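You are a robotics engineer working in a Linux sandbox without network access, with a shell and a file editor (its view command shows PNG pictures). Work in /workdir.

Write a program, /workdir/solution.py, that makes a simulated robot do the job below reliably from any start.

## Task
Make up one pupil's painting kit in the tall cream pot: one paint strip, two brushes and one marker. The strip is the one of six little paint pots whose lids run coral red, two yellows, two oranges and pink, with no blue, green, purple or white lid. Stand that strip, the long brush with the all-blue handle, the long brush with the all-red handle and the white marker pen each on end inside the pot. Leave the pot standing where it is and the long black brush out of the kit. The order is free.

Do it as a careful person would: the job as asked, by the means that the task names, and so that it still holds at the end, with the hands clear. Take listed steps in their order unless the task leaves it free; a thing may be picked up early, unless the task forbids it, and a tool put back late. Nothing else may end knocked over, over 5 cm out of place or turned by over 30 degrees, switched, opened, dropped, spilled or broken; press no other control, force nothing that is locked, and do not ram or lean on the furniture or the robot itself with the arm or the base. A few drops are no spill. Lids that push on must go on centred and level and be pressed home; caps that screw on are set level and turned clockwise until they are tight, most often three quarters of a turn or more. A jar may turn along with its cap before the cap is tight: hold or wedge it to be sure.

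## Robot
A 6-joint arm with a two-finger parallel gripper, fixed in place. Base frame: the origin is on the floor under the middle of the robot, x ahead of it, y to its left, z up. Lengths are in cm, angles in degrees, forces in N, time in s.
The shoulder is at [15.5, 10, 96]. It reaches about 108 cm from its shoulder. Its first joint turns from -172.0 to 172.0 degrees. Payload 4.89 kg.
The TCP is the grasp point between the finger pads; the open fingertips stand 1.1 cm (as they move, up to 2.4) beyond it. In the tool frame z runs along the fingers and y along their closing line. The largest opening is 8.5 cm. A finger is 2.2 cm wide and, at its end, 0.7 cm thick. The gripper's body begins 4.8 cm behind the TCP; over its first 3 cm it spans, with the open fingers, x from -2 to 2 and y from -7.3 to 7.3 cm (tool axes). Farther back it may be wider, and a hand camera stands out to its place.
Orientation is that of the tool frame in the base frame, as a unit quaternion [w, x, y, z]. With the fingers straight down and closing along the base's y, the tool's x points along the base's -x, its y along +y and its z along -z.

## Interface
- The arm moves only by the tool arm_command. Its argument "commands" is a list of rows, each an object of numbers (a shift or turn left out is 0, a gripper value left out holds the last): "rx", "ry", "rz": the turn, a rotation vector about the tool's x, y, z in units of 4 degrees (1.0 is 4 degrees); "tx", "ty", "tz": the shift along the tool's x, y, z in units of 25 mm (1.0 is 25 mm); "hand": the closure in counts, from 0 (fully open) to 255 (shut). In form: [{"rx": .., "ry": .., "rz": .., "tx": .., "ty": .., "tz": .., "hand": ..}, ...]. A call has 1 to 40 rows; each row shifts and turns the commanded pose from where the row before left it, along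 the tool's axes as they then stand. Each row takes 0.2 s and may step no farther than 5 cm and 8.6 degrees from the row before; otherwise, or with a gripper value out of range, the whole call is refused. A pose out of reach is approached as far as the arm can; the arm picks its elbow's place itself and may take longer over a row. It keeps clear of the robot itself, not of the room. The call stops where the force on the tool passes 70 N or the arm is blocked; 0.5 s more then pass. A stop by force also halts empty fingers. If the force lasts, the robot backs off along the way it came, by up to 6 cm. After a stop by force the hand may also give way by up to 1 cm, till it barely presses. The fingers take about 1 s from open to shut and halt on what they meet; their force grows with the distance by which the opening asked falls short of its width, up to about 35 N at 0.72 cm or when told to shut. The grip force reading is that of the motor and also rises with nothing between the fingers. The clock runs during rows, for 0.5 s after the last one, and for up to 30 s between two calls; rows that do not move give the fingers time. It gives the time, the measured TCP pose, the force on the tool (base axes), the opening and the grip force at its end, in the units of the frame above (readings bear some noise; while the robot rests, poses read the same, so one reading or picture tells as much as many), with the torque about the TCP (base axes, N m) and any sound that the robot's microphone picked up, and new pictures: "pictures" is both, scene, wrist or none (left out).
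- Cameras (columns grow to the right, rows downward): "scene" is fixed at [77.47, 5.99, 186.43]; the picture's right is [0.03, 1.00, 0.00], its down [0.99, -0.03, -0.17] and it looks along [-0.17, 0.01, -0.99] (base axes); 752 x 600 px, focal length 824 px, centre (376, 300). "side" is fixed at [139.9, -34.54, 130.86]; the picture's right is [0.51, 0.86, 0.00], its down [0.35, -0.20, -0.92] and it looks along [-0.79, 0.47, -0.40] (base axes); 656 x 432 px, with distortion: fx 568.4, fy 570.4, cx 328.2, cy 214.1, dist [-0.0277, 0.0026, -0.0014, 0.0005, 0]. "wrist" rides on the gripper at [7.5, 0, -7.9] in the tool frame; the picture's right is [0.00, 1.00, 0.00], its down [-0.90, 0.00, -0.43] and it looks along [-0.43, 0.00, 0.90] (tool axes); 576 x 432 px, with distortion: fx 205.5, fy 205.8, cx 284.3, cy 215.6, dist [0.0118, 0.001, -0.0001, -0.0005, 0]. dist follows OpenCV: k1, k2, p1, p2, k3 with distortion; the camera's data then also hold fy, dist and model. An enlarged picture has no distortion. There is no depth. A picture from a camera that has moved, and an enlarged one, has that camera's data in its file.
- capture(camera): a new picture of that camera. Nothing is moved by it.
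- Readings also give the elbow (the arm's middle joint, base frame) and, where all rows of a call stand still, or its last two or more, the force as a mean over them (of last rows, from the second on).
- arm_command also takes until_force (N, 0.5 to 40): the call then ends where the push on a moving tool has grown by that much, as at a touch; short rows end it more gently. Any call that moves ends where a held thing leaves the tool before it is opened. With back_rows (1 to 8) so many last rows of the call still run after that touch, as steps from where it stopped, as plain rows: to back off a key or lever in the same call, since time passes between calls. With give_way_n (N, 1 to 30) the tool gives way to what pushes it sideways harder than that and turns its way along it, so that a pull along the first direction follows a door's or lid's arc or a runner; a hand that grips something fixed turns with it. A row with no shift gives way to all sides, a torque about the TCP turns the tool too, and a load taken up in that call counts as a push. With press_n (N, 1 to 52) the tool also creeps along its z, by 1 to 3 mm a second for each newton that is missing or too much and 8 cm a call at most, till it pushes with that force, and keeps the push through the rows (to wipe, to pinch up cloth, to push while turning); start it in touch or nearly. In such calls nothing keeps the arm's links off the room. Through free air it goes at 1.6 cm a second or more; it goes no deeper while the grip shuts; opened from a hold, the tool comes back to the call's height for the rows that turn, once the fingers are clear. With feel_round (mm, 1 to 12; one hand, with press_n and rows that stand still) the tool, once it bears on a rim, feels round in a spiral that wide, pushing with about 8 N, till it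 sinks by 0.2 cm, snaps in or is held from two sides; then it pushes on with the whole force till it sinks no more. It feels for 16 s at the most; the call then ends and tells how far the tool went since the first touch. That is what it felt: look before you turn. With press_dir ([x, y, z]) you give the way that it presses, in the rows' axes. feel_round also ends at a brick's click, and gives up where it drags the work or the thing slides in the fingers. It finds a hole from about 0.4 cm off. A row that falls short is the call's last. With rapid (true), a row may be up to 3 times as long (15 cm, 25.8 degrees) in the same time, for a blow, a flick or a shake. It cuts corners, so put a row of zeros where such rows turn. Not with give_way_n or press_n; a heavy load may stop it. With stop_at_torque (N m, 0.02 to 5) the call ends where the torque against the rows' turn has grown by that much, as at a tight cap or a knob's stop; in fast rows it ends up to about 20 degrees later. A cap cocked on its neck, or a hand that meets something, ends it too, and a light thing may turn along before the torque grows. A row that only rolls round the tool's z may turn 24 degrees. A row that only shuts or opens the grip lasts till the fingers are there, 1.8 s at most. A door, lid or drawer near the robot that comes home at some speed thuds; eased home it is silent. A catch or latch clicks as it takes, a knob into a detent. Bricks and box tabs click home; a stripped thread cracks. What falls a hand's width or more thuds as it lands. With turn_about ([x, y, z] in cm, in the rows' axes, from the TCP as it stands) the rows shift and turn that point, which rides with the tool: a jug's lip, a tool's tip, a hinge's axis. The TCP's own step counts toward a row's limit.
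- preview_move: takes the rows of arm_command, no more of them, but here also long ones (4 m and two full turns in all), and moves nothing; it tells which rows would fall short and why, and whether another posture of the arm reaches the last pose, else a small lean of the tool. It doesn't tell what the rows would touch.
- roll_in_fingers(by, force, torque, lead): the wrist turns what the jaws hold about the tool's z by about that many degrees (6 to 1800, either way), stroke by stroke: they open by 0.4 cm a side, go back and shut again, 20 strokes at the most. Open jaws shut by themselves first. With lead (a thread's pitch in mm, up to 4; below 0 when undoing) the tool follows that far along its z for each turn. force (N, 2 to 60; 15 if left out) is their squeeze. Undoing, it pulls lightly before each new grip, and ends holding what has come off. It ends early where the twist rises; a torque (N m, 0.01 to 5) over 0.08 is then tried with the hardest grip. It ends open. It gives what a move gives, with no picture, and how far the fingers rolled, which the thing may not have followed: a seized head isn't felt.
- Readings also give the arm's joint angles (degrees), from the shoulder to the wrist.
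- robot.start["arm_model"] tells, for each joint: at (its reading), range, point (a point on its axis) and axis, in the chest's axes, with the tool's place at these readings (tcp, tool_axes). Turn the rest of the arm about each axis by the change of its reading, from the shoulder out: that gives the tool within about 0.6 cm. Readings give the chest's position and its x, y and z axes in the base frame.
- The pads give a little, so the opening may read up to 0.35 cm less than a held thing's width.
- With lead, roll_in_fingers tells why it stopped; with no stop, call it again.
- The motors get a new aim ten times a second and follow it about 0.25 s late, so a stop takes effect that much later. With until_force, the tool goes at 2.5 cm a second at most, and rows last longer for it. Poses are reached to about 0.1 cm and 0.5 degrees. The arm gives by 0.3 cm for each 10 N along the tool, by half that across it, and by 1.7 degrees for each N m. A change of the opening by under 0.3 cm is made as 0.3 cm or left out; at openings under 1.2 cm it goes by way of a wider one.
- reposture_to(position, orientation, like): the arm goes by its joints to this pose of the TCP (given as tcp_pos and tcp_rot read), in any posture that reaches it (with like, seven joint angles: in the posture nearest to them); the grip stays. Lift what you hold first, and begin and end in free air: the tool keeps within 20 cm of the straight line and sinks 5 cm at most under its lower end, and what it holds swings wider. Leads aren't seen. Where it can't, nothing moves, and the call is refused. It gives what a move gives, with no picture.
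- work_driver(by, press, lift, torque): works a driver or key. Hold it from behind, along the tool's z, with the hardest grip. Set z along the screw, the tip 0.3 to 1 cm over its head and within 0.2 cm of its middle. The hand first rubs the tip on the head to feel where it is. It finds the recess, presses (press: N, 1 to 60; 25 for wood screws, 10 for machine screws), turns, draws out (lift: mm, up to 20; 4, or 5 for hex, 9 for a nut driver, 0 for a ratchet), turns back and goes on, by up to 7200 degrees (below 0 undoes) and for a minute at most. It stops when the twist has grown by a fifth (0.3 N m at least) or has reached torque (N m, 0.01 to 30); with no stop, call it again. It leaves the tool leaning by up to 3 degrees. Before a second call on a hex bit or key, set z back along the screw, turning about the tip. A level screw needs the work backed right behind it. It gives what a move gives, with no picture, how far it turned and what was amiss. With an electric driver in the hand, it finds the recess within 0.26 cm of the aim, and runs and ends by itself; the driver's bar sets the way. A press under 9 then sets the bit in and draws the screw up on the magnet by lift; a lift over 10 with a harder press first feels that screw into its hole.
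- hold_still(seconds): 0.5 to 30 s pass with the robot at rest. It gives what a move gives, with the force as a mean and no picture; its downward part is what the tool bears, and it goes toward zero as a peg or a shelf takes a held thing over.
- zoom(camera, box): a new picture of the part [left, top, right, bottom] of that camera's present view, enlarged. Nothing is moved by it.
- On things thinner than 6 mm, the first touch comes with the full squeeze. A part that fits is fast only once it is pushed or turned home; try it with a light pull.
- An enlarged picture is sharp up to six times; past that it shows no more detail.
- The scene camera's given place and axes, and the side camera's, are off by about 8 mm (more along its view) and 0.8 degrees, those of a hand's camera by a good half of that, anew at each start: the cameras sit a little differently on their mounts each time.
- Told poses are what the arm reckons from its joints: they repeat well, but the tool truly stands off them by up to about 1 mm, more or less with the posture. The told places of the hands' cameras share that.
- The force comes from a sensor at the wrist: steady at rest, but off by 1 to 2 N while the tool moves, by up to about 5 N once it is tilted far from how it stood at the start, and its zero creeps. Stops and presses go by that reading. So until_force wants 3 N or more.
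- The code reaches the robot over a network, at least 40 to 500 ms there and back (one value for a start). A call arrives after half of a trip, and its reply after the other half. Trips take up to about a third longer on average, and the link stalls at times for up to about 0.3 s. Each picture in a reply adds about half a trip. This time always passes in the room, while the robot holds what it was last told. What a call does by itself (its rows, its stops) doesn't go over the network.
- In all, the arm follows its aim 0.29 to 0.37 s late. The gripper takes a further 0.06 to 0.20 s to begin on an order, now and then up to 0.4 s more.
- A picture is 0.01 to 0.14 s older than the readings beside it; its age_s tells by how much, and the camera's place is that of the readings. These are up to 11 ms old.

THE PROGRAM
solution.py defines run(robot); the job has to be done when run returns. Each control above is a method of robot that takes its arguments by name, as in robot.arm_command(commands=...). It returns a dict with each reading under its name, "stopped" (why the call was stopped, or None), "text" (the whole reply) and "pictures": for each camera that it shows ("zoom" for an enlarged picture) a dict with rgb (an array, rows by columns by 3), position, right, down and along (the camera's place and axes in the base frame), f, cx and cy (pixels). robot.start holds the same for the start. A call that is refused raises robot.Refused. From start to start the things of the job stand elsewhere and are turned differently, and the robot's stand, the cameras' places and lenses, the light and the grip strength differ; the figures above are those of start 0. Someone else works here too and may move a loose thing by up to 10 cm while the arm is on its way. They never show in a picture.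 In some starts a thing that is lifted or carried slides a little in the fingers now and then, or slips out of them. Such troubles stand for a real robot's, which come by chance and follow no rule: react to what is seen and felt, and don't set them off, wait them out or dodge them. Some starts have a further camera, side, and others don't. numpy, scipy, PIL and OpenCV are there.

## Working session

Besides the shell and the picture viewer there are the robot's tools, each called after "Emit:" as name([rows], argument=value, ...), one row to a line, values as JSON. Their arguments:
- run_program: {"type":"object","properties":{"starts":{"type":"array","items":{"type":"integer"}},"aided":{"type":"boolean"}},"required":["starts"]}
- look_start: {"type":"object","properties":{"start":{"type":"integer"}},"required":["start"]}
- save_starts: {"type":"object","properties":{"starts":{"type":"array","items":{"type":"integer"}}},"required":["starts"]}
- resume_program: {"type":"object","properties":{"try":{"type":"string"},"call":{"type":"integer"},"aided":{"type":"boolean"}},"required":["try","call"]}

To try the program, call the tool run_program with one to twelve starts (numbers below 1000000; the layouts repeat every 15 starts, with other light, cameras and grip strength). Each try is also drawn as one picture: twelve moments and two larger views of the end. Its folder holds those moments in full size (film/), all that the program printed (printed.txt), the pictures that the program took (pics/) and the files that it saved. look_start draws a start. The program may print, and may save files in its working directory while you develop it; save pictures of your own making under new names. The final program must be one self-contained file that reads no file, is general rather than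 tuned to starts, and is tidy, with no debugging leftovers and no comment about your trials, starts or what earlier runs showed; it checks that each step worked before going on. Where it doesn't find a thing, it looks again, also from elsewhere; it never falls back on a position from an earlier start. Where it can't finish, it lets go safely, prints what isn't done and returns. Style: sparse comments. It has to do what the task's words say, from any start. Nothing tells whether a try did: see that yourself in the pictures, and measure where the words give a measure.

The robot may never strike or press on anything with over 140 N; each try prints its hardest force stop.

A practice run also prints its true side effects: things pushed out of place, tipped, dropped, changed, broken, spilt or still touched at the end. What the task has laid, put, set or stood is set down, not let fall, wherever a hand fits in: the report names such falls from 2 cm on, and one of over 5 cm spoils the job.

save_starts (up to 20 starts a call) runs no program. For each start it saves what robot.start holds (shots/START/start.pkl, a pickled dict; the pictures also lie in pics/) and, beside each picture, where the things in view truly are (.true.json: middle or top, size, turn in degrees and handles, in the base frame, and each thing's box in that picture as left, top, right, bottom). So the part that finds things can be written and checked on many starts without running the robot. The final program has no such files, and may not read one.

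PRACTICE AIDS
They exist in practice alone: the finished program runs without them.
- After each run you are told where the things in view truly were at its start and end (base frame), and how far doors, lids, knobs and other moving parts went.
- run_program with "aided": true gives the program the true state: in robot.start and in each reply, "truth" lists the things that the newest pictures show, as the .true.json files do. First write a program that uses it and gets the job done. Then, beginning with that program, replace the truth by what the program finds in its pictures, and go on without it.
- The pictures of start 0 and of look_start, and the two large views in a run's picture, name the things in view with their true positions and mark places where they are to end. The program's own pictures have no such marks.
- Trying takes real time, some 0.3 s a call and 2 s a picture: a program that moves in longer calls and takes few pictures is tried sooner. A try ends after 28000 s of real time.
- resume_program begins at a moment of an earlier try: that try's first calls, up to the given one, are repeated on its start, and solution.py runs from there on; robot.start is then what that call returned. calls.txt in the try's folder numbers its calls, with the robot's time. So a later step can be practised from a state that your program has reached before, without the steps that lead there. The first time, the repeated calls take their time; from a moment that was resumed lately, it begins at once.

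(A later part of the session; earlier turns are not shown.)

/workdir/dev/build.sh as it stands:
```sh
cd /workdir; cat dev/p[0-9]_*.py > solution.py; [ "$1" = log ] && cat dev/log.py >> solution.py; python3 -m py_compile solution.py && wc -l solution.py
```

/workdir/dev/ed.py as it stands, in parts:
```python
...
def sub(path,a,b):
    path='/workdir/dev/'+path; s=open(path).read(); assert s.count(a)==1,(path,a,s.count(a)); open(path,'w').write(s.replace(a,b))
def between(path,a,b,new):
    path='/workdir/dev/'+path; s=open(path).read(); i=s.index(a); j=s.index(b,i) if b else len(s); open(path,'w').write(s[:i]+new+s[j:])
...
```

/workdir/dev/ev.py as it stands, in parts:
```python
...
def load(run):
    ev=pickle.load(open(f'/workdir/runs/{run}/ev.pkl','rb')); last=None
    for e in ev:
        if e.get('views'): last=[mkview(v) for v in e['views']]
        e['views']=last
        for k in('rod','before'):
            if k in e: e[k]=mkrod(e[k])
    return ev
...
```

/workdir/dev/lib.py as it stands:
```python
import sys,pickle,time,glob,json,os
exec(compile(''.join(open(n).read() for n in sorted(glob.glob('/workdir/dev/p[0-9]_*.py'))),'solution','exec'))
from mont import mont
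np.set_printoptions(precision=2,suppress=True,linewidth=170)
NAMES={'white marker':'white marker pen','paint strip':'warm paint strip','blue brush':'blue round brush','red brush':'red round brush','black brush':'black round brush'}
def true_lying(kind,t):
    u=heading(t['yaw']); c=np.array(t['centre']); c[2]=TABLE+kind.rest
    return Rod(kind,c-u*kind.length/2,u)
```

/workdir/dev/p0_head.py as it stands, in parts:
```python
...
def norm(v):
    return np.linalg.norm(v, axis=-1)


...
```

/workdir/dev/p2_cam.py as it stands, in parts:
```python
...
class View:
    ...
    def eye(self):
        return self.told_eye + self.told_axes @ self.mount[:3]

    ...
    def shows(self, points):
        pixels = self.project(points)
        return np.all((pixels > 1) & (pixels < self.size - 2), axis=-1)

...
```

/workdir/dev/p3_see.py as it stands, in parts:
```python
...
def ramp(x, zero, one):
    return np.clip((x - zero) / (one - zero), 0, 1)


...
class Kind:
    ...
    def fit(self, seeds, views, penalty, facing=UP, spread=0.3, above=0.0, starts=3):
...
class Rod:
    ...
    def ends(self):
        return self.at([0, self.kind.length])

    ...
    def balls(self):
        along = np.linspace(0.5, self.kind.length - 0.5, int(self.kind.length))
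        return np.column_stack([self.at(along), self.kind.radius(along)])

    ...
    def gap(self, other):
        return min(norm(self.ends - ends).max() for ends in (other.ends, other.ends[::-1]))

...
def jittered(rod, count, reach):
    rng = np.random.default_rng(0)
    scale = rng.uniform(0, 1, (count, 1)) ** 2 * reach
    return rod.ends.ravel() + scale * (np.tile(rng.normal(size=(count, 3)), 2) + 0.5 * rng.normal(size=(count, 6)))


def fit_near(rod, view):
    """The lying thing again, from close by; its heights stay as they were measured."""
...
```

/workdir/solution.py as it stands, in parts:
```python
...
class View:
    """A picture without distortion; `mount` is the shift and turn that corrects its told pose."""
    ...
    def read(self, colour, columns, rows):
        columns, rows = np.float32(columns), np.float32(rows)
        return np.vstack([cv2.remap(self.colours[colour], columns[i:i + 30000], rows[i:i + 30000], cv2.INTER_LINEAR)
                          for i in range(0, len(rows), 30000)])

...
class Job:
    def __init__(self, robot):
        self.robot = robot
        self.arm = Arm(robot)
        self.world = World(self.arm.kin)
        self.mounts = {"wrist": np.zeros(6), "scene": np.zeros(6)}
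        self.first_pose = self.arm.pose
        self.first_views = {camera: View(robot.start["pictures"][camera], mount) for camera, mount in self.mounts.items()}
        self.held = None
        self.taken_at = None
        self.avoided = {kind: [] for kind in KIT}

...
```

```bash
cd /workdir; sed -n 72,104p runs/014_start0/log.txt | cut -c1-210; echo; sed -n 105,135p runs/014_start3/log.txt | cut -c1-210; grep -h "pot \[" runs/013_*/log.txt runs/012_*/log.txt | awk '{ if ($NF ~ /^\[[0-9.-]+\]$/) print $NF }' | tr -d '[]' | sort -n | awk '{a[NR]=$1} END {for(i=1;i<=NR;i+=int(NR/25)) printf "%s ", a[i]; print NR}'
```

```text
[121 241s] HOOK pot belief shifted [0.46 4.65 0.  ]
[121 241s] grip Grip(foot=1, hold=15.0, tilt=8, camera=1) q [  9.  53.  69. 128.  85. 139.] clear [1.61 2.7 ] 1s
[122 241s]    width 2.36 [81.52, 27.06, 113.75] [ 10.  37.   0.  44.  93.  88. -12.]
[124 256s] pot [61.2   9.83] 0.23 err [-5.5  -3.57] [0.23]
[125 256s] near blue brush mid [84.91 31.32 75.3 ] az -130 el 1 low 75.2 sc 0.86 | err [-0.29 -0.18 -0.2 ] yaw -130.0 tilt 1 z [74.8, 76.1] gap 0.22
[127 260s] near blue brush mid [84.84 31.25 75.29] az -130 el 1 low 75.2 sc 0.94 | err [-0.36 -0.25 -0.21] yaw -130.0 tilt 1 z [74.8, 76.1] gap 0.31
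[130 264s]    stop: stopped in row 7: the force on the tool changed by as much a [82.1, 27.89, 77.48] [0.6, 0.6, 0.8] 2.36
[132 267s]    width 0.96 [82.08, 28.01, 77.51] [  9.  53.   0.  70. 129.  84. 139.]
[134 269s]    in hand [4.35 0.02 2.69] est [4.19 0.   2.86] w 0.96 z [86.9, 88.1] [  9.  45.   0.  65. 116.  84. 139.]
[134 271s] place cost 2.46 foot [-1.8 -0.9] axis [0. 0. 1.] toolz [-0.   -0.99 -0.15] q [ 26.  53.  64.  47. 153. 162.] clear [1.4  3.19] free 0.55 z 90.69
[136 271s]    in hand [4.25 0.05 2.66] est [4.19 0.   2.86] w 0.96 z [99.5, 111.5] [ 28.  41.   0.  52.  50. 142.  80.]
[137 277s] pot [66.62 13.46] 1.27 err [-0.08  0.06] [1.27]
[137 277s] place cost 2.18 foot [-1.8 -0.9] axis [0. 0. 1.] toolz [ 0.86 -0.49 -0.15] q [ 18.  50. 119. 246. 137.  10.] clear [0.71 3.18] free 0.55 z 90.69
[139 277s]    in hand [4.31 0.06 2.82] est [4.19 0.   2.86] w 0.92 z [100.4, 112.1] [ 18.  24.   0. 120. 221. 137.  70.]
[140 286s] pot [66.63 13.47] 1.21 err [-0.07  0.07] [1.21]
[141 286s] held blue brush mid [ 66.89  15.55 106.2 ] az -126 el 31 low 100.8 sc 0.79 | err [-0.01 -0.15 -0.  ] yaw -126.0 tilt 96 z [100.3, 112.1] gap 0.05
[141 286s]   was blue brush mid [ 66.87  15.56 106.2 ] az -125 el 31 low 100.8 sc 0.00 | err [-0.03 -0.14  0.  ] yaw -126.0 tilt 96 z [100.3, 112.1]
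[141 286s] place cost 1.70 foot [-1.8 -0.9] axis [0. 0. 1.] toolz [ 0.86 -0.49 -0.16] q [ 18.  50. 119. 246. 137.  10.] clear [0.71 3.28] free 0.55 z 90.70
[143 286s]    in hand [4.21 0.04 2.83] est [4.19 0.   2.88] w 0.92 z [92.5, 113.6] [ 18.  26.   0. 121. 223. 137.  10.]
[144 292s] pot [66.63 13.47] 1.16 err [-0.07  0.07] [1.16]
[146 292s]    in hand [4.22 0.1  2.8 ] est [4.19 0.   2.88] w 0.92 z [77.5, 98.6] [ 18.  47.   0. 120. 244. 136.  10.]
[147 302s]    stop: stopped in row 15: the force on the tool changed by as much  [62.9, 13.67, 90.78] [0.4, 1.1, -0.3] 0.92
[149 308s]    width 2.28 [62.89, 13.67, 90.89] [ 18.  50.   0. 119. 246. 136.  10.]
[158 325s] pot [66.6  13.47] 0.94 err [-0.1   0.07] [0.96, 0.98, 0.93, 0.89]
[158 325s] stand white marker mid [65.81 11.26 82.68] az -139 el 84 low 75.7 sc 0.25 | err [-0.19 -0.34  0.08] yaw -125.0 tilt 83 z [75.6, 89.7]
[158 325s] stand paint strip mid [67.62 13.1  83.41] az -39 el 67 low 75.9 sc 0.26 | err [-0.58  0.2   0.21] yaw -44.0 tilt 69 z [75.3, 91.2]
[158 325s] stand blue brush mid [64.61 12.55 86.14] az 54 el 86 low 75.6 sc 0.18 | err [-0.09 -0.15  0.04] yaw 30.0 tilt 90 z [75.6, 96.7]
[164 337s] lying 3 red brush mid [82.   34.22 75.29] az -130 el 1 low 75.2 sc 0.65 | err [-0.2   0.02 -0.21] yaw -130.0 tilt 1 z [74.8, 76.1]
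[164 337s] lying 3 black brush mid [78.86 36.82 75.3 ] az -130 el 1 low 75.2 sc 0.70 | err [-0.24 -0.18 -0.2 ] yaw -130.0 tilt 1 z [74.8, 76.1]
[164 337s] HOOK rod belief shifted [-5.55 -6.64  0.  ]
[164 337s] grip Grip(foot=1, hold=16.0, tilt=-14, camera=-1) q [ 11.  49.  74. 111.  99. -38.] clear [3.85 1.27] 1s
[165 337s]    width 2.28 [79.46, 30.14, 113.47] [ 12.  37.   0.  45.  92.  88. -12.]
[167 346s] pot [56.14 16.85] 0.24 err [-10.56   3.45] [0.24]

[170 297s] HOOK rod belief shifted [6.75 5.41 0.  ]
[170 297s] grip Grip(foot=1, hold=12.5, tilt=2, camera=1) q [ 14.  74.  25.  97.  91. -25.] clear [0.81 1.81] 1s
[171 297s]    width 2.31 [80.38, 23.62, 112.93] [  7.  37.   0.  45.  88.  88. -12.]
[173 305s] pot [69.99  6.58] 0.98 err [-0.01  0.08] [0.98]
[174 305s] near red brush mid [86.41 31.25 75.28] az 39 el 1 low 75.2 sc 0.36 | err [ 5.51  4.55 -0.22] yaw 39.0 tilt 1 z [74.8, 76.1] gap 1.48
[176 308s] near red brush mid [87.01 31.77 75.35] az 39 el 1 low 75.2 sc 0.36 | err [ 6.11  5.07 -0.15] yaw 39.0 tilt 1 z [74.8, 76.1] gap 0.69
[179 311s]    stop: stopped in row 9: the force on the tool changed by as much a [89.23, 33.63, 77.38] [0.3, -0.2, 0.6] 2.31
[181 314s]    width 0.0 [89.24, 33.59, 77.43] [ 14.  74.   0.  25.  97.  91. -26.]
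[182 316s]    width 2.39 [89.25, 33.59, 77.43] [ 14.  74.   0.  25.  97.  91. -26.]
red brush: the fingers did not close on it properly
[189 324s] lying 3 red brush mid [79.93 26.   75.17] az 40 el 0 low 75.2 sc 0.71 | err [ 0.23  0.2  -0.33] yaw 40.0 tilt 1 z [74.8, 76.1]
[195 329s] lying 3 red brush mid [79.82 25.95 75.3 ] az 40 el 1 low 75.2 sc 0.71 | err [ 0.12  0.15 -0.2 ] yaw 40.0 tilt 1 z [74.8, 76.1]
[195 329s] lying 3 black brush mid [71.87 36.86 75.3 ] az -130 el 1 low 75.2 sc 0.72 | err [-0.23 -0.14 -0.2 ] yaw -130.0 tilt 1 z [74.8, 76.1]
[195 329s] grip Grip(foot=1, hold=16.0, tilt=14, camera=1) q [ 13.  70.  30.  88.  96. -26.] clear [1.89 2.29] 1s
[196 329s]    width 2.39 [79.49, 22.93, 113.0] [  7.  35.   0.  48.  89.  89. -12.]
[198 337s] pot [70.    6.58] 0.98 err [-0.    0.08] [0.98]
[199 337s] near red brush mid [79.74 25.88 75.28] az 40 el 1 low 75.2 sc 0.75 | err [ 0.04  0.08 -0.22] yaw 40.0 tilt 1 z [74.8, 76.1] gap 0.12
[201 340s] near red brush mid [79.99 26.09 75.24] az 40 el 1 low 75.1 sc 0.75 | err [ 0.29  0.29 -0.26] yaw 40.0 tilt 1 z [74.8, 76.1] gap 0.23
[204 343s]    stop: stopped in row 7: the force on the tool changed by as much a [84.34, 29.72, 77.53] [0.4, 0.5, 0.9] 2.39
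[206 346s]    width 0.88 [84.35, 29.71, 77.69] [ 13.  70.   0.  30.  88.  96. -26.]
[208 347s]    in hand [5.41 0.   3.64] est [5.12 0.   3.8 ] w 0.84 z [86.6, 88.1] [ 13.  64.   0.  24.  76.  96. -26.]
[208 350s] place cost 2.80 foot [-1.8 -1.5] axis [-0.03  0.19  0.98] toolz [ 0.85 -0.51 -0.11] q [ 12.  51. 117. 250. 132.  -3.] clear [1.48 2.55] free 0.32 z 91.18
[210 350s]    in hand [ 5.37 -0.04  3.72] est [5.12 0.   3.8 ] w 0.84 z [98.0, 112.2] [  9.  20.   0. 131. 233. 130.  57.]
[211 356s] pot [70.    6.59] 1.15 err [-0.    0.09] [1.15]
[212 356s] held red brush mid [ 63.93   8.07 105.28] az -134 el 39 low 98.8 sc 0.76 | err [ 0.03 -0.23  0.18] yaw -135.0 tilt 102 z [98.0, 112.2] gap 0.14
[212 356s]   was red brush mid [ 63.89   8.1  105.28] az -133 el 39 low 98.8 sc 0.00 | err [-0.01 -0.2   0.18] yaw -135.0 tilt 102 z [98.0, 112.2]
[212 356s] place cost 2.34 foot [-1.8 -1.5] axis [-0.03  0.19  0.98] toolz [ 0.85 -0.51 -0.12] q [ 12.  51. 118. 249. 132.  -2.] clear [1.49 2.79] free 0.32 z 91.20
[214 356s]    in hand [ 5.31 -0.1   3.72] est [5.11 0.   3.85] w 0.84 z [91.9, 112.4] [ 16.  28.   0. 118. 226. 136.  -1.]
[215 360s] pot [70.    6.58] 1.08 err [-0.    0.08] [1.08]
[217 360s]    in hand [ 5.32 -0.07  3.75] est [5.11 0.   3.85] w 0.84 z [77.2, 97.7] [ 12.  48.   0. 118. 246. 133.  -2.]
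[218 369s]    stop: stopped in row 16: the force on the tool changed by as much  [65.51, 9.33, 91.45] [0.9, 2.3, 2.9] 0.84
0.29 0.56 0.74 0.88 0.91 0.92 0.94 0.95 0.98 1.0 1.01 1.02 1.04 1.04 1.08 1.1 1.13 1.17 1.19 1.22 1.25 1.29 1.32 1.34 1.37 1.43 1.45 1.51 1.58 115
```

```bash
cd /workdir/dev; cat ev.py | head -50; cat ed.py; ls ../runs | tr '\n' ' '
```

```text
from lib import *
import pickle,cv2,glob
def mkview(d):
    v=View.__new__(View); v.rgb=cv2.imdecode(d['jpg'],1); v.size=np.array(v.rgb.shape[1::-1]); v.mount=d['mount']; v.f=d['f']; v.centre=d['centre']; v.told_eye=d['told_eye']; v.told_axes=d['told_axes']; return v
KINDS={k.name:k for k in (*KIT,BLACK_BRUSH)}
def mkrod(r): return None if r is None else Rod(KINDS[r[0]],r[1],r[2],r[3])
def load(run):
    ev=pickle.load(open(f'/workdir/runs/{run}/ev.pkl','rb')); last=None
    for e in ev:
        if e.get('views'): last=[mkview(v) for v in e['views']]
        e['views']=last
        for k in('rod','before'):
            if k in e: e[k]=mkrod(e[k])
    return ev
def draw(v,rods,cols=((0,255,0),(255,0,255),(0,255,255),(255,255,0)),crop=None,half=60,size=380):
    im=v.rgb.copy(); s=1; o=np.zeros(2)
    if crop is not None:
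        c=v.project(crop); o=np.round(c-half); s=size/(2*half)
        im=cv2.warpAffine(im,np.float32([[s,0,-s*o[0]+(s-1)/2],[0,s,-s*o[1]+(s-1)/2]]),(size,size),flags=cv2.INTER_CUBIC)
    for r,c in zip(rods,cols):
        if r is None: continue
        al=np.linspace(0,r.kind.length,12); P=r.at(al); n=unit(np.cross(r.axis,r.first-v.eye))
        for k in(-1,1):
            for q in (v.project(P+k*r.kind.radius(al)[:,None]*n)-o)*s+(s-1)/2: cv2.circle(im,tuple(int(round(x)) for x in np.clip(q,-1e4,1e4)),1,c,-1)
    return im
def sheet(ims,cols,out,w=380):
    ims=[cv2.resize(i,(w,int(i.shape[0]*w/i.shape[1])),interpolation=cv2.INTER_AREA) for i in ims]; h=max(i.shape[0] for i in ims)
    ims=[np.pad(i,((0,h-i.shape[0]),(0,0),(0,0))) for i in ims]
    while len(ims)%cols: ims.append(ims[0]*0)
    cv2.imwrite(out,np.vstack([np.hstack(ims[i:i+cols]) for i in range(0,len(ims),cols)])[...,::-1])
def zooms(run):
    import re
    calls=[int(l.split()[0]) for l in open(f'/workdir/runs/{run}/calls.txt') if l.split()[-1]=='zoom']
    files=sorted(glob.glob(f'/workdir/runs/{run}/pics/*_zoom.png'),key=lambda s:int(os.path.basename(s).split('_')[0]))
    l=[l for l in open(f'/workdir/runs/{run}/log.txt') if 'calib' in l][-1]
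    m=[np.array(x.split(),float) for x in re.findall(r'\[([^\]]*)\]',l)[1:3]]
    fm=dict(zip(calls,files))
    def get(n):
        d=json.load(open(fm[n][:-3]+'json')); d['rgb']=cv2.imread(fm[n])[...,::-1].copy()
        return View(d,m[1] if d['position'][2]>160 else m[0])
    get.calls=calls; get.ok=len(calls)==len(files)
    return get
import os
def sub(path,a,b):
    path='/workdir/dev/'+path; s=open(path).read(); assert s.count(a)==1,(path,a,s.count(a)); open(path,'w').write(s.replace(a,b))
def between(path,a,b,new):
    path='/workdir/dev/'+path; s=open(path).read(); i=s.index(a); j=s.index(b,i) if b else len(s); open(path,'w').write(s[:i]+new+s[j:])
H,A,C,S,P,J,L='p0_head.py','p1_arm.py','p2_cam.py','p3_see.py','p4_plan.py','p5_job.py','log.py'
002_start0 003_start0 004_start0 005_start2 005_start4 005_start6 005_start8 006_start0 007_start1 007_start2 007_start3 007_start4 007_start5 007_start6 008_start5 009_start3 010_start0 011_start10 011_start11 011_start12 011_start7 011_start8 011_start9 012_start13 012_start14 012_start15 012_start18 012_start24 012_start26 013_start16 013_start17 013_start19 013_start20 013_start21 013_start39 014_start0 014_start3 014_start5 014_start8 
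```

```bash
cd /workdir/dev; cat lib.py; python3 - <<'EOF'
from ed import *
between(S,'def fit_near','def fit_held','''def fit_near(rod, view):
    """The lying thing again, from close by; its heights stay as they were measured."""
    def penalty(first, axis):
        heights = np.stack([first[:, 2], first[:, 2] + rod.kind.length * axis[:, 2]], axis=-1)
        return 0.3 * norm(heights - rod.ends[:, 2]) ** 2 + 0.05 * ramp(norm(first - rod.first), 1, 2)

    slides = np.arange(-10, 10.1, 0.5)[:, None, None] * np.tile(rod.axis, 2)
    seeds = np.vstack([jittered(rod, 1500, 1.0), *(jittered(rod, 60, 0.5) + slides)])
    seeds[:, 2::3] = rod.ends[:, 2]
    return rod.kind.fit(seeds, [view], penalty, spread=0.15)


''')
EOF
cat > t_near.py <<'EOF'
from ev import *
import sys,time
runs=sorted(glob.glob('/workdir/runs/01[123]_*'))
rng=np.random.default_rng(1)
def verdict(rod,v):
    now=fit_near(rod,v); share=v.shows(rod.balls()[:,:3]).mean()
    return (now.score<0.8*share*rod.kind.sure['lying'] or now.gap(rod)>1.5), now
n=0;fa=0;miss=0;tot=0
for r in runs:
    name=r.split('/')[-1]
    ev=[e for e in load(name) if e['what']=='near']
    last=None
    for e in ev:
        rod=e['before']; v=e['views'][0]
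        high=v.eye[2]>92
        t=time.time(); bad,now=verdict(rod,v); n+=1
        if bad or now.gap(e['rod'])>0.5: print('FA' if bad else 'diff',name,e['n'],rod.kind.name,round(v.eye[2]),round(now.score,2),round(now.gap(rod),2),'old',round(e['rod'].score,2),round(e['rod'].gap(rod),2)); fa+=bad
        if high:
            d=rng.uniform(2.5,10)*rng.choice([-1,1]); sh=Rod(rod.kind,rod.first+d*rod.axis,rod.axis)
            bad,now=verdict(sh,v); tot+=1
            if not bad: miss+=1; print('miss',name,e['n'],rod.kind.name,round(d,1),round(now.score,2),round(now.gap(sh),2))
print(n,fa,tot,miss,time.time()-t)
EOF
cd /workdir; sh dev/build.sh; cd dev; time python3 t_near.py
```

```text
import sys,pickle,time,glob,json,os
exec(compile(''.join(open(n).read() for n in sorted(glob.glob('/workdir/dev/p[0-9]_*.py'))),'solution','exec'))
from mont import mont
np.set_printoptions(precision=2,suppress=True,linewidth=170)
NAMES={'white marker':'white marker pen','paint strip':'warm paint strip','blue brush':'blue round brush','red brush':'red round brush','black brush':'black round brush'}
def true_lying(kind,t):
    u=heading(t['yaw']); c=np.array(t['centre']); c[2]=TABLE+kind.rest
    return Rod(kind,c-u*kind.length/2,u)
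1261 solution.py
148 0 74 0 0.2267003059387207
real	1m4.969s
user	1m19.456s
sys	0m1.946s
```

```bash
cd /workdir; sh dev/build.sh; awk 'length>120 {print FILENAME": "FNR": "length}' solution.py; python3 -m pyflakes solution.py 2>&1 | head; python3 - <<'EOF'
import ast,re
s=open('/workdir/solution.py').read()
t=ast.parse(s)
names=set()
for n in ast.walk(t):
    if isinstance(n,(ast.FunctionDef,ast.ClassDef)): names.add(n.name)
    if isinstance(n,ast.Name) and isinstance(n.ctx,ast.Store): names.add(n.id)
    if isinstance(n,ast.Attribute) and isinstance(n.ctx,ast.Store): names.add(n.attr)
    if isinstance(n,ast.alias): names.add(n.asname or n.name)
for n in sorted(names):
    if len(re.findall(r'\b'+n+r'\b',s))<2: print('unused',n)
for c in re.findall(r'^        "(\w+)":',s,re.M): print(c,len(re.findall('"'+c+'"',s)),end='; ')
EOF
grep -n "#" solution.py
```

```text
1261 solution.py
solution.py: 941: 122
python3.13: No module named pyflakes
unused run
blue 2; azure 2; red 2; black 2; white 5; steel 2; coral 2; lemon 2; yellow 2; amber 2; orange 2; pink 3; plain 4; clutter 4; cream 2; 62:# ---------------------------------------------------------------- arm
176:# ---------------------------------------------------------------- cameras
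303:# ---------------------------------------------------------------- recognising things
657:# ---------------------------------------------------------------- planning
928:# ---------------------------------------------------------------- the job
946:    # looking
1062:        # What was put in and shows only faintly is hidden by the others, unless it turns up on the table.
1103:    # handling
```

```bash
cd /workdir/dev; python3 - <<'EOF'
from ed import *
sub(J,'''        self.first_views = {camera: View(robot.start["pictures"][camera], mount) for camera, mount in self.mounts.items()}
''','''        pictures = robot.start["pictures"]
        self.first_views = {camera: View(pictures[camera], mount) for camera, mount in self.mounts.items()}
''')
EOF
cd /workdir; sh dev/build.sh; cp solution.py dev/final_v1.txt; md5sum solution.py
```

```text
1262 solution.py
de23a655d9ad3f991657b9500d34be4c  solution.py
```

Emit:
run_program(starts=[1005,1006,1007,1008,1009,1010,1011,1012])

```text
start 1005: the program ran to its end; ended at 595 s after 373 calls; force stops 0; side effects: strip a on the floor; picture: runs/015_start1005/film.png
truly, at the start (base frame, cm): warm paint strip middle [64.1, -19.0, 75.8], turned -65.0 degrees; brush pot middle [66.7, 13.4, 80.0], turned 99.0 degrees; blue round brush middle [85.2, 31.5, 75.5], turned -130.0 degrees; red round brush middle [82.2, 34.2, 75.5], turned -130.0 degrees; white marker pen middle [74.0, -11.1, 75.7], turned -118.0 degrees; coral paint lid middle [61.1, -12.6, 76.7], turned to -0.0 degrees (shut 0.0, open 150.0); lemon paint lid middle [62.3, -15.2, 76.7], turned to -0.0 degrees (shut 0.0, open 150.0); yellow paint lid middle [63.5, -17.8, 76.7], turned to -0.0 degrees (shut 0.0, open 150.0);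 amber paint lid middle [64.7, -20.3, 76.7], turned to -0.0 degrees (shut 0.0, open 150.0); orange paint lid middle [65.9, -22.9, 76.7], turned to -0.0 degrees (shut 0.0, open 150.0); pink paint lid middle [67.1, -25.5, 76.7], turned to -0.0 degrees (shut 0.0, open 150.0)
truly, at the end (base frame, cm): warm paint strip middle [63.2, -16.9, 1.1], turned 31.0 degrees; brush pot middle [66.7, 13.4, 80.0], turned 99.0 degrees; blue round brush middle [69.2, 14.2, 84.8], turned 10.0 degrees; red round brush middle [64.4, 12.5, 84.9], turned -131.0 degrees; white marker pen middle [66.2, 11.5, 82.6], turned -114.0 degrees; leaf canvas block middle [90.5, 11.3, 75.8], turned -47.0 degrees; sponge middle [60.8, 28.3, 76.6]; black round brush middle [79.1, 37.0, 75.5], turned -130.0 degrees
truly, parts that move: coral paint lid turns from 0 (shut) to 150 (open) degrees: -0 at the start, -0 to -0 on the way, -0 at the end; lemon paint lid turns from 0 (shut) to 150 (open) degrees: -0 at the start, -0 to -0 on the way, -0 at the end; yellow paint lid turns from 0 (shut) to 150 (open) degrees: -0 at the start, -0 to -0 on the way, 0 at the end; amber paint lid turns from 0 (shut) to 150 (open) degrees: -0 at the start, -0 to -0 on the way, -0 at the end; orange paint lid turns from 0 (shut) to 150 (open) degrees: -0 at the start, -0 to -0 on the way, -0 at the end; pink paint lid turns from 0 (shut) to 150 (open) degrees: -0 at the start, -0 to -0 on the way, 0 at the end; ink pad lid turns from 0 (shut) to 175 (open) degrees: 175 at the start, 175 to 175 on the way, 175 at the end
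paint strip: it slipped out of the fingers
paint strip: it was not found
paint strip: it was not found
paint strip: it was not found
paint strip: it was not found
paint strip: it was not found
paint strip: it was not found
not done, not standing in the pot: paint strip

start 1006: the program ran to its end; ended at 338 s after 162 calls; force stops 0; side effects: none; picture: runs/015_start1006/film.png
truly, at the start (base frame, cm): warm paint strip middle [73.0, 2.5, 75.8], turned 93.0 degrees; brush pot middle [63.6, 21.6, 80.0], turned 96.0 degrees; blue round brush middle [81.0, 33.5, 75.5], turned -135.0 degrees; red round brush middle [78.6, 37.8, 75.5], turned -130.0 degrees; white marker pen middle [84.6, -30.4, 75.7], turned 17.0 degrees; coral paint lid middle [73.5, -4.6, 76.7], turned to -0.0 degrees (shut 0.0, open 150.0); lemon paint lid middle [73.3, -1.8, 76.7], turned to -0.0 degrees (shut 0.0, open 150.0); yellow paint lid middle [73.2, 1.1, 76.7], turned to -0.0 degrees (shut 0.0, open 150.0); amber paint lid middle [73.0, 3.9, 76.7], turned to -0.0 degrees (shut 0.0, open 150.0); orange paint lid middle [72.9, 6.7, 76.7], turned to -0.0 degrees (shut 0.0, open 150.0); pink paint lid middle [72.7, 9.6, 76.7], turned to -0.0 degrees (shut 0.0, open 150.0)
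truly, at the end (base frame, cm): warm paint strip middle [65.1, 21.3, 83.4], turned 136.0 degrees; brush pot middle [63.6, 21.7, 80.0], turned 96.0 degrees; blue round brush middle [61.6, 19.5, 85.9], turned -112.0 degrees; red round brush middle [64.5, 24.2, 84.9], turned 41.0 degrees; white marker pen middle [63.1, 19.8, 82.6], turned 64.0 degrees; coral paint lid middle [66.5, 20.7, 90.4], turned to -0.0 degrees (shut 0.0, open 150.0); lemon paint lid middle [65.9, 21.3, 87.7], turned to -0.0 degrees (shut 0.0, open 150.0); yellow paint lid middle [65.3, 21.9, 85.0], turned to 0.0 degrees (shut 0.0, open 150.0); amber paint lid middle [64.7, 22.5, 82.3], turned to -0.0 degrees (shut 0.0, open 150.0); orange paint lid middle [64.1, 23.1, 79.6], turned to -0.0 degrees (shut 0.0, open 150.0); pink paint lid middle [63.5, 23.7, 76.9], turned to -0.0 degrees (shut 0.0, open 150.0); sponge middle [57.3, 31.8, 76.6]; leaf canvas block middle [87.0, 14.9, 75.8], turned -47.0 degrees; black round brush middle [75.6, 40.5, 75.5], turned -130.0 degrees; rubber stamp middle [61.5, 44.6, 78.9], turned -45.0 degrees
truly, parts that move: coral paint lid turns from 0 (shut) to 150 (open) degrees: -0 at the start, -0 to -0 on the way, -0 at the end; lemon paint lid turns from 0 (shut) to 150 (open) degrees: -0 at the start, -0 to -0 on the way, -0 at the end; yellow paint lid turns from 0 (shut) to 150 (open) degrees: -0 at the start, -0 to -0 on the way, 0 at the end; amber paint lid turns from 0 (shut) to 150 (open) degrees: -0 at the start, -0 to -0 on the way, -0 at the end; orange paint lid turns from 0 (shut) to 150 (open) degrees: -0 at the start, -0 to -0 on the way, -0 at the end; pink paint lid turns from 0 (shut) to 150 (open) degrees: -0 at the start, -0 to -0 on the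 way, -0 at the end; ink pad lid turns from 0 (shut) to 175 (open) degrees: 175 at the start, 175 to 175 on the way, 175 at the end
the kit stands in the pot

start 1007: the program ran to its end; ended at 388 s after 171 calls; force stops 0; side effects: none; picture: runs/015_start1007/film.png
truly, at the start (base frame, cm): warm paint strip middle [63.4, -21.7, 75.8], turned -73.0 degrees; brush pot middle [64.0, 12.0, 80.0], turned 101.0 degrees; blue round brush middle [81.7, 27.9, 75.5], turned -130.0 degrees; red round brush middle [70.2, 36.0, 75.5], turned -146.0 degrees; white marker pen middle [87.3, -32.3, 75.7], turned -31.0 degrees; sponge middle [57.3, 24.7, 76.6]; index card middle [48.8, 36.1, 75.1], turned -135.0 degrees; rubber stamp middle [61.5, 37.5, 78.9], turned -45.0 degrees
truly, at the end (base frame, cm): warm paint strip middle [65.7, 12.1, 83.4], turned -37.0 degrees; brush pot middle [64.0, 11.9, 80.0], turned 101.0 degrees; blue round brush middle [64.5, 9.2, 85.3], turned -42.0 degrees; red round brush middle [63.8, 14.7, 85.1], turned 71.0 degrees; white marker pen middle [65.0, 10.5, 82.6], turned 134.0 degrees; pink paint lid middle [66.5, 10.9, 90.4], turned to -0.0 degrees (shut 0.0, open 150.0); orange paint lid middle [65.8, 11.5, 87.7], turned to 0.0 degrees (shut 0.0, open 150.0); amber paint lid middle [65.2, 12.0, 85.0], turned to -0.0 degrees (shut 0.0, open 150.0); yellow paint lid middle [64.5, 12.5, 82.3], turned to -0.0 degrees (shut 0.0, open 150.0); lemon paint lid middle [63.8, 13.0, 79.6], turned to -0.0 degrees (shut 0.0, open 150.0); coral paint lid middle [63.1, 13.6, 76.9], turned to -0.0 degrees (shut 0.0, open 150.0); sponge middle [57.3, 24.7, 76.6]; leaf canvas block middle [87.0, 7.8, 75.8], turned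 -47.0 degrees; black round brush middle [75.6, 33.5, 75.5], turned -130.0 degrees; rubber stamp middle [61.5, 37.5, 78.9], turned -45.0 degrees
truly, parts that move: coral paint lid turns from 0 (shut) to 150 (open) degrees: -0 at the start, -0 to -0 on the way, -0 at the end; ink pad lid turns from 0 (shut) to 175 (open) degrees: 175 at the start, 175 to 175 on the way, 175 at the end; lemon paint lid turns from 0 (shut) to 150 (open) degrees: -0 at the start, -0 to -0 on the way, -0 at the end; yellow paint lid turns from 0 (shut) to 150 (open) degrees: -0 at the start, -0 to -0 on the way, -0 at the end; amber paint lid turns from 0 (shut) to 150 (open) degrees: -0 at the start, -0 to -0 on the way, -0 at the end; orange paint lid turns from 0 (shut) to 150 (open) degrees: -0 at the start, -0 to 0.1 on the way, 0 at the end; pink paint lid turns from 0 (shut) to 150 (open) degrees: -0 at the start, -0 to -0 on the way, -0 at the end
the kit stands in the pot

start 1008: the program ran to its end; ended at 381 s after 159 calls; force stops 0; side effects: none; picture: runs/015_start1008/film.png
truly, at the start (base frame, cm): warm paint strip middle [65.3, -15.6, 75.8], turned -137.0 degrees; brush pot middle [70.0, 6.5, 80.0], turned 163.0 degrees; blue round brush middle [78.1, 31.5, 75.5], turned -130.0 degrees; red round brush middle [80.9, 26.7, 75.5], turned 39.0 degrees; white marker pen middle [79.6, -16.4, 75.7], turned -135.0 degrees; sponge middle [53.7, 28.3, 76.6]; rubber stamp middle [58.0, 41.0, 78.9], turned -45.0 degrees; index card middle [45.3, 39.6, 75.1], turned -135.0 degrees
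truly, at the end (base frame, cm): warm paint strip middle [71.3, 7.5, 83.4], turned 6.0 degrees; brush pot middle [70.0, 6.5, 80.0], turned 163.0 degrees; blue round brush middle [68.8, 9.0, 85.0], turned 91.0 degrees; red round brush middle [70.7, 3.8, 85.8], turned -103.0 degrees; white marker pen middle [69.7, 4.6, 82.6], turned -106.0 degrees; pink paint lid middle [72.6, 8.3, 90.4], turned to -0.0 degrees (shut 0.0, open 150.0); orange paint lid middle [71.8, 8.2, 87.7], turned to -0.0 degrees (shut 0.0, open 150.0); amber paint lid middle [71.0, 8.2, 84.9], turned to -0.0 degrees (shut 0.0, open 150.0); yellow paint lid middle [70.3, 8.1, 82.2], turned to -0.0 degrees (shut 0.0, open 150.0); lemon paint lid middle [69.5, 8.0, 79.5], turned to -0.0 degrees (shut 0.0, open 150.0); coral paint lid middle [68.8, 7.9, 76.8], turned to -0.0 degrees (shut 0.0, open 150.0); leaf canvas block middle [83.4, 11.3, 75.8], turned -47.0 degrees; green jar lid middle [92.6, -10.6, 80.6], turned 0.0 degrees; yellow jar lid middle [100.6, -4.4, 80.6], turned 9.0 degrees; green paint jar middle [92.6, -10.6, 78.0], turned 0.0 degrees; yellow paint jar middle [100.6, -4.4, 78.0], turned 9.0 degrees
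truly, parts that move: coral paint lid turns from 0 (shut) to 150 (open) degrees: -0 at the start, -0 to -0 on the way, -0 at the end; lemon paint lid turns from 0 (shut) to 150 (open) degrees: -0 at the start, -0 to -0 on the way, -0 at the end; yellow paint lid turns from 0 (shut) to 150 (open) degrees: -0 at the start, -0 to -0 on the way, -0 at the end; amber paint lid turns from 0 (shut) to 150 (open) degrees: -0 at the start, -0 to -0 on the way, -0 at the end; orange paint lid turns from 0 (shut) to 150 (open) degrees: -0 at the start, -0 to -0 on the way, -0 at the end; pink paint lid turns from 0 (shut) to 150 (open) degrees: -0 at the start, -0 to -0 on the way, -0 at the end; ink pad lid turns from 0 (shut) to 175 (open) degrees: 175 at the start, 175 to 175 on the way, 175 at the end
the kit stands in the pot

start 1009: the program ran to its end; ended at 406 s after 184 calls; force stops 0; side effects: none; picture: runs/015_start1009/film.png
truly, at the start (base frame, cm): warm paint strip middle [47.0, -20.0, 75.8], turned -59.0 degrees; brush pot middle [59.4, -20.6, 80.0], turned 64.0 degrees; blue round brush middle [77.5, -18.0, 75.5], turned -175.0 degrees; red round brush middle [89.1, -2.5, 75.5], turned 18.0 degrees; white marker pen middle [40.8, -78.4, 75.7], turned 123.0 degrees; green jar lid middle [58.0, -58.0, 80.6], turned -45.0 degrees; green paint jar middle [58.0, -58.0, 78.0], turned -45.0 degrees; yellow jar lid middle [68.0, -59.2, 80.6], turned -36.0 degrees; pink paint lid middle [50.6, -26.1, 76.7], turned to -0.0 degrees (shut 0.0, open 150.0); yellow paint jar middle [68.0, -59.2, 78.0], turned -36.0 degrees; orange paint lid middle [49.1, -23.7, 76.7], turned to -0.0 degrees (shut 0.0, open 150.0)
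truly, at the end (base frame, cm): warm paint strip middle [59.7, -22.1, 83.3], turned 75.0 degrees; brush pot middle [59.4, -20.6, 80.0], turned 64.0 degrees; blue round brush middle [58.9, -21.3, 85.8], turned -64.0 degrees; red round brush middle [62.0, -20.2, 85.0], turned -27.0 degrees; white marker pen middle [57.4, -21.1, 82.6], turned -174.0 degrees; coral paint lid middle [58.5, -23.8, 90.1], turned to -0.0 degrees (shut 0.0, open 150.0); lemon paint lid middle [58.8, -22.8, 87.5], turned to -0.0 degrees (shut 0.0, open 150.0); yellow paint lid middle [59.1, -21.9, 84.8], turned to -0.0 degrees (shut 0.0, open 150.0); amber paint lid middle [59.3, -20.9, 82.2], turned to -0.0 degrees (shut 0.0, open 150.0); orange paint lid middle [59.6, -19.9, 79.5], turned to -0.0 degrees (shut 0.0, open 150.0); leaf canvas block middle [67.0, -36.0, 75.8], turned -92.0 degrees; sponge middle [58.0, -3.0, 76.6]; black round brush middle [77.1, -9.8, 75.5], turned -175.0 degrees; flower canvas block middle [84.0, -37.0, 75.8], turned -87.0 degrees; green jar lid middle [58.0, -58.0, 80.6], turned -45.0 degrees; rubber stamp middle [70.0, 3.0, 78.9], turned -90.0 degrees
truly, parts that move: pink paint lid turns from 0 (shut) to 150 (open) degrees: -0 at the start, -0 to -0 on the way, -0 at the end; orange paint lid turns from 0 (shut) to 150 (open) degrees: -0 at the start, -0 to -0 on the way, -0 at the end; amber paint lid turns from 0 (shut) to 150 (open) degrees: -0 at the start, -0 to -0 on the way, -0 at the end; yellow paint lid turns from 0 (shut) to 150 (open) degrees: -0 at the start, -0 to -0 on the way, -0 at the end; lemon paint lid turns from 0 (shut) to 150 (open) degrees: -0 at the start, -0 to -0 on the way, -0 at the end; coral paint lid turns from 0 (shut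) to 150 (open) degrees: -0 at the start, -0 to -0 on the way, -0 at the end; ink pad lid turns from 0 (shut) to 175 (open) degrees: 175 at the start, 175 to 175 on the way, 175 at the end; dryer switch slides from 0 (shut) to 14 (open) mm: 0 at the start, 0 to 0 on the way, 0 at the end
paint strip: the fingers did not close on it properly
the kit stands in the pot

start 1010: the program ran to its end; ended at 309 s after 160 calls; force stops 0; side effects: none; picture: runs/015_start1010/film.png
truly, at the start (base frame, cm): warm paint strip middle [68.3, -23.8, 75.8], turned 35.0 degrees; brush pot middle [70.1, 2.5, 80.0], turned -47.0 degrees; blue round brush middle [81.7, 27.9, 75.5], turned -130.0 degrees; red round brush middle [78.6, 30.7, 75.5], turned -130.0 degrees; white marker pen middle [78.2, -43.4, 75.7], turned 147.0 degrees; coral paint lid middle [62.5, -27.8, 76.7], turned to -0.0 degrees (shut 0.0, open 150.0); lemon paint lid middle [64.8, -26.2, 76.7], turned to -0.0 degrees (shut 0.0, open 150.0); yellow paint lid middle [67.2, -24.6, 76.7], turned to -0.0 degrees (shut 0.0, open 150.0); amber paint lid middle [69.5, -23.0, 76.7], turned to -0.0 degrees (shut 0.0, open 150.0); orange paint lid middle [71.8, -21.4, 76.7], turned to -0.0 degrees (shut 0.0, open 150.0); pink paint lid middle [74.2, -19.8, 76.7], turned to -0.0 degrees (shut 0.0, open 150.0)
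truly, at the end (base frame, cm): warm paint strip middle [71.6, 2.3, 83.2], turned -36.0 degrees; brush pot middle [70.1, 2.5, 80.0], turned -47.0 degrees; blue round brush middle [70.9, 1.1, 85.6], turned -22.0 degrees; red round brush middle [69.0, 0.1, 85.2], turned -72.0 degrees; white marker pen middle [70.0, 0.3, 82.6], turned -52.0 degrees; pink paint lid middle [72.9, 0.5, 90.0], turned to -0.0 degrees (shut 0.0, open 150.0); orange paint lid middle [72.1, 1.1, 87.4], turned to -0.0 degrees (shut 0.0, open 150.0); amber paint lid middle [71.2, 1.8, 84.8], turned to -0.0 degrees (shut 0.0, open 150.0); yellow paint lid middle [70.3, 2.4, 82.2], turned to -0.0 degrees (shut 0.0, open 150.0); lemon paint lid middle [69.4, 3.1, 79.5], turned to -0.0 degrees (shut 0.0, open 150.0); coral paint lid middle [68.6, 3.7, 76.9], turned to -0.0 degrees (shut 0.0, open 150.0); leaf canvas block middle [87.0, 7.8, 75.8], turned -47.0 degrees; green jar lid middle [96.2, -14.1, 80.6], turned 0.0 degrees; green paint jar middle [96.2, -14.1, 78.0], turned 0.0 degrees; yellow jar lid middle [104.1, -7.9, 80.6], turned 9.0 degrees
truly, parts that move: coral paint lid turns from 0 (shut) to 150 (open) degrees: -0 at the start, -0 to -0 on the way, -0 at the end; lemon paint lid turns from 0 (shut) to 150 (open) degrees: -0 at the start, -0 to -0 on the way, -0 at the end; yellow paint lid turns from 0 (shut) to 150 (open) degrees: -0 at the start, -0 to -0 on the way, -0 at the end; amber paint lid turns from 0 (shut) to 150 (open) degrees: -0 at the start, -0 to -0 on the way, -0 at the end; orange paint lid turns from 0 (shut) to 150 (open) degrees: -0 at the start, -0 to 0.3 on the way, -0 at the end; pink paint lid turns from 0 (shut) to 150 (open) degrees: -0 at the start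, -0 to -0 on the way, -0 at the end; ink pad lid turns from 0 (shut) to 175 (open) degrees: 175 at the start, 175 to 175 on the way, 175 at the end
the kit stands in the pot

start 1011: the program ran to its end; ended at 395 s after 192 calls; force stops 0; side effects: none; picture: runs/015_start1011/film.png
truly, at the start (base frame, cm): warm paint strip middle [63.6, -14.2, 75.8], turned 29.0 degrees; brush pot middle [70.0, 4.7, 80.0], turned -82.0 degrees; blue round brush middle [78.1, 26.0, 75.5], turned -127.0 degrees; red round brush middle [75.1, 34.2, 75.5], turned -130.0 degrees; white marker pen middle [92.9, -26.9, 75.7], turned 118.0 degrees; sponge middle [53.7, 28.3, 76.6]; index card middle [45.3, 39.6, 75.1], turned -135.0 degrees; rubber stamp middle [58.0, 41.0, 78.9], turned -45.0 degrees
truly, at the end (base frame, cm): warm paint strip middle [68.6, 5.4, 83.3], turned 112.0 degrees; brush pot middle [70.0, 4.7, 80.0], turned -82.0 degrees; blue round brush middle [69.7, 2.1, 84.9], turned -114.0 degrees; red round brush middle [70.5, 2.0, 85.0], turned -113.0 degrees; white marker pen middle [69.9, 6.5, 82.6], turned 95.0 degrees; pink paint lid middle [67.4, 6.8, 90.2], turned to -0.0 degrees (shut 0.0, open 150.0); orange paint lid middle [67.8, 5.9, 87.5], turned to -0.0 degrees (shut 0.0, open 150.0); amber paint lid middle [68.2, 5.0, 84.9], turned to -0.0 degrees (shut 0.0, open 150.0); yellow paint lid middle [68.5, 4.1, 82.2], turned to -0.0 degrees (shut 0.0, open 150.0); lemon paint lid middle [68.9, 3.2, 79.6], turned to -0.0 degrees (shut 0.0, open 150.0); coral paint lid middle [69.3, 2.3, 76.9], turned to -0.0 degrees (shut 0.0, open 150.0); green jar lid middle [92.6, -10.6, 80.6], turned 0.0 degrees; leaf canvas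 block middle [83.4, 11.3, 75.8], turned -47.0 degrees; green paint jar middle [92.6, -10.6, 78.0], turned 0.0 degrees; yellow jar lid middle [100.6, -4.4, 80.6], turned 9.0 degrees; yellow paint jar middle [100.6, -4.4, 78.0], turned 9.0 degrees
truly, parts that move: pink paint lid turns from 0 (shut) to 150 (open) degrees: -0 at the start, -0 to -0 on the way, -0 at the end; orange paint lid turns from 0 (shut) to 150 (open) degrees: -0 at the start, -0 to -0 on the way, -0 at the end; amber paint lid turns from 0 (shut) to 150 (open) degrees: -0 at the start, -0 to -0 on the way, -0 at the end; yellow paint lid turns from 0 (shut) to 150 (open) degrees: -0 at the start, -0 to -0 on the way, -0 at the end; lemon paint lid turns from 0 (shut) to 150 (open) degrees: -0 at the start, -0 to -0 on the way, -0 at the end; coral paint lid turns from 0 (shut) to 150 (open) degrees: -0 at the start, -0 to -0 on the way, -0 at the end; ink pad lid turns from 0 (shut) to 175 (open) degrees: 175 at the start, 175 to 175 on the way, 175 at the end
paint strip: it slipped out of the fingers
the kit stands in the pot

start 1012: the program ran to its end; ended at 484 s after 225 calls; force stops 0; side effects: none; picture: runs/015_start1012/film.png
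truly, at the start (base frame, cm): warm paint strip middle [76.2, -13.5, 75.8], turned -169.0 degrees; brush pot middle [78.6, 3.5, 80.0], turned 110.0 degrees; blue round brush middle [82.9, 30.0, 75.5], turned 43.0 degrees; red round brush middle [75.6, 33.9, 75.5], turned 38.0 degrees; white marker pen middle [63.9, -13.7, 75.7], turned -140.0 degrees; pink paint lid middle [69.2, -14.8, 76.7], turned to -0.0 degrees (shut 0.0, open 150.0); orange paint lid middle [72.0, -14.2, 76.7], turned to -0.0 degrees (shut 0.0, open 150.0); amber paint lid middle [74.8, -13.7, 76.7], turned to -0.0 degrees (shut 0.0, open 150.0)
truly, at the end (base frame, cm): warm paint strip middle [77.2, 4.7, 83.7], turned 88.0 degrees; brush pot middle [78.6, 3.5, 80.0], turned 110.0 degrees; blue round brush middle [76.9, 1.0, 85.5], turned -138.0 degrees; red round brush middle [77.8, 0.7, 85.4], turned -136.0 degrees; white marker pen middle [80.0, 5.0, 82.6], turned -139.0 degrees; pink paint lid middle [78.2, 6.0, 90.6], turned to -0.0 degrees (shut 0.0, open 150.0); orange paint lid middle [78.2, 5.5, 87.8], turned to -0.0 degrees (shut 0.0, open 150.0); amber paint lid middle [78.2, 5.0, 85.0], turned to -0.0 degrees (shut 0.0, open 150.0); yellow paint lid middle [78.1, 4.4, 82.3], turned to -0.0 degrees (shut 0.0, open 150.0); lemon paint lid middle [78.1, 3.9, 79.5], turned to -0.0 degrees (shut 0.0, open 150.0); green jar lid middle [96.2, -7.1, 80.6], turned 0.0 degrees; coral paint lid middle [78.1, 3.3, 76.7], turned to -0.0 degrees (shut 0.0, open 150.0); green paint jar middle [96.2, -7.1, 78.0], turned 0.0 degrees; yellow jar lid middle [104.1, -0.8, 80.6], turned 9.0 degrees; leaf canvas block middle [87.0, 14.8, 75.8], turned -47.0 degrees; yellow paint jar middle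 [104.1, -0.8, 78.0], turned 9.0 degrees
truly, parts that move: pink paint lid turns from 0 (shut) to 150 (open) degrees: -0 at the start, -0 to -0 on the way, -0 at the end; orange paint lid turns from 0 (shut) to 150 (open) degrees: -0 at the start, -0 to -0 on the way, -0 at the end; amber paint lid turns from 0 (shut) to 150 (open) degrees: -0 at the start, -0 to -0 on the way, -0 at the end; coral paint lid turns from 0 (shut) to 150 (open) degrees: -0 at the start, -0 to -0 on the way, -0 at the end; lemon paint lid turns from 0 (shut) to 150 (open) degrees: -0 at the start, -0 to 0.1 on the way, -0 at the end; yellow paint lid turns from 0 (shut) to 150 (open) degrees: -0 at the start, -0 to -0 on the way, -0 at the end; ink pad lid turns from 0 (shut) to 175 (open) degrees: 175 at the start, 175 to 175 on the way, 175 at the end
paint strip: it slipped out of the fingers
paint strip: it slipped out of the fingers
the kit stands in the pot
```

View /workdir/runs/015_start1005/film.png

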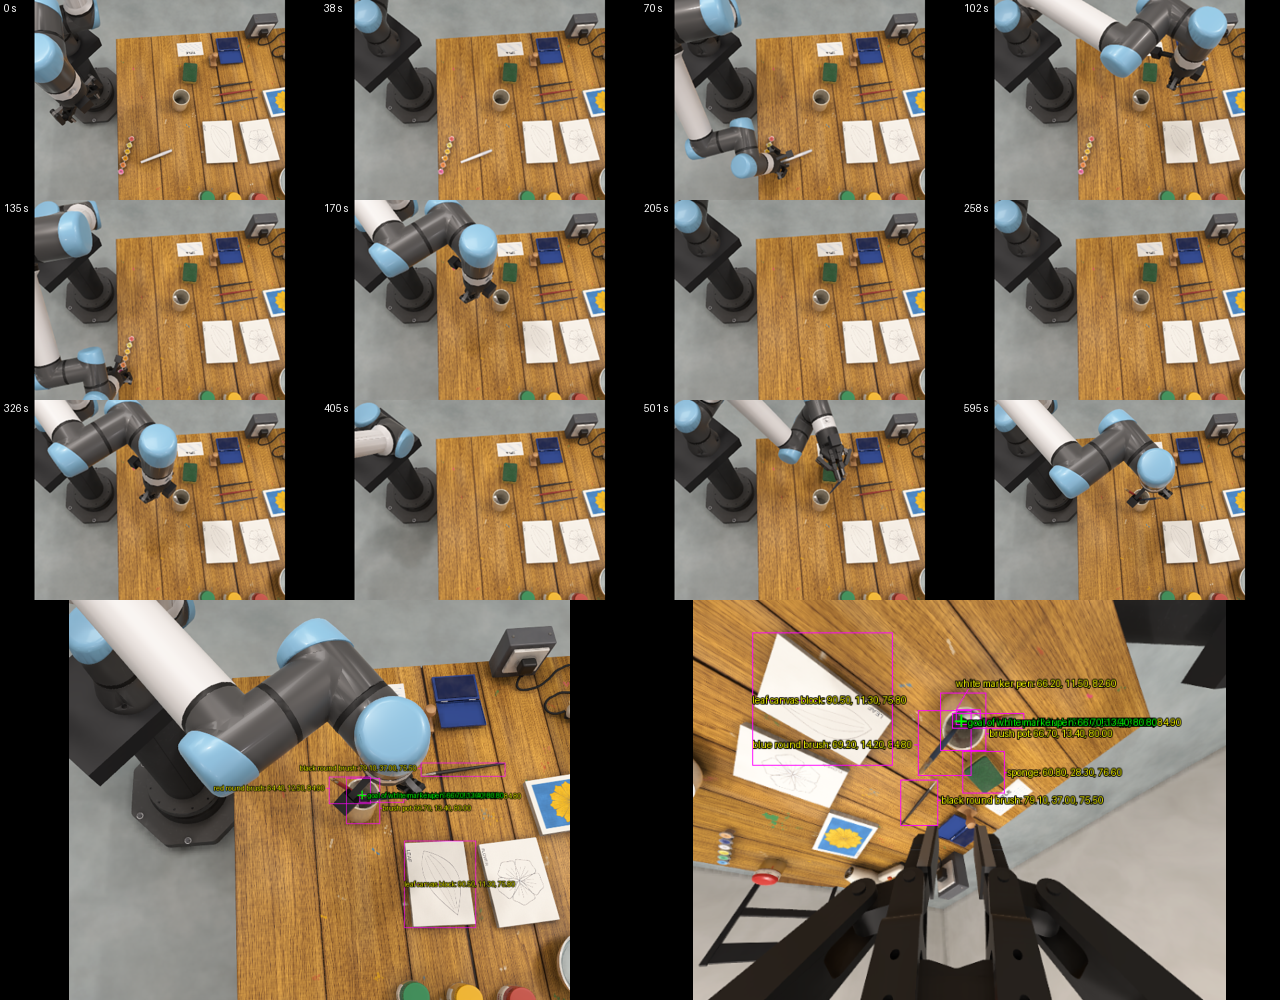

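```bash
cd /workdir; sed -n 55,100p runs/015_start1005/calls.txt | cut -c1-220; ls runs/015_start1005/film
```

```text
55 114.2 s arm_command
56 114.3 s zoom
57 115.5 s arm_command
58 115.5 s zoom
59 121.1 s arm_command
60 123.2 s arm_command
61 123.3 s zoom
62 123.9 s zoom
63 126.2 s arm_command
64 126.3 s zoom
65 127.6 s arm_command
66 129.8 s arm_command
67 132.1 s arm_command
68 133.1 s arm_command
69 134.6 s arm_command
70 136.5 s arm_command
71 139.7 s arm_command
72 139.7 s zoom
73 142.6 s arm_command
74 142.6 s zoom
75 144.4 s arm_command
76 144.4 s zoom
77 147.3 s arm_command
78 147.3 s zoom
79 150.8 s zoom
80 154.5 s arm_command
81 154.6 s zoom
82 154.9 s zoom
83 155.4 s zoom
84 155.6 s zoom
85 155.9 s zoom
86 161.8 s arm_command
87 161.9 s zoom
88 162.1 s zoom
89 162.6 s zoom
90 162.9 s zoom
91 163.1 s zoom
92 164.9 s arm_command
93 165.0 s zoom
94 167.7 s arm_command
95 167.7 s zoom
96 170.4 s arm_command
97 170.4 s zoom
98 173.4 s arm_command
99 173.5 s zoom
100 176.5 s arm_command
00_0s.png
01_38s.png
02_70s.png
03_102s.png
04_135s.png
05_170s.png
06_205s.png
07_258s.png
08_326s.png
09_405s.png
10_501s.png
11_595s.png
```

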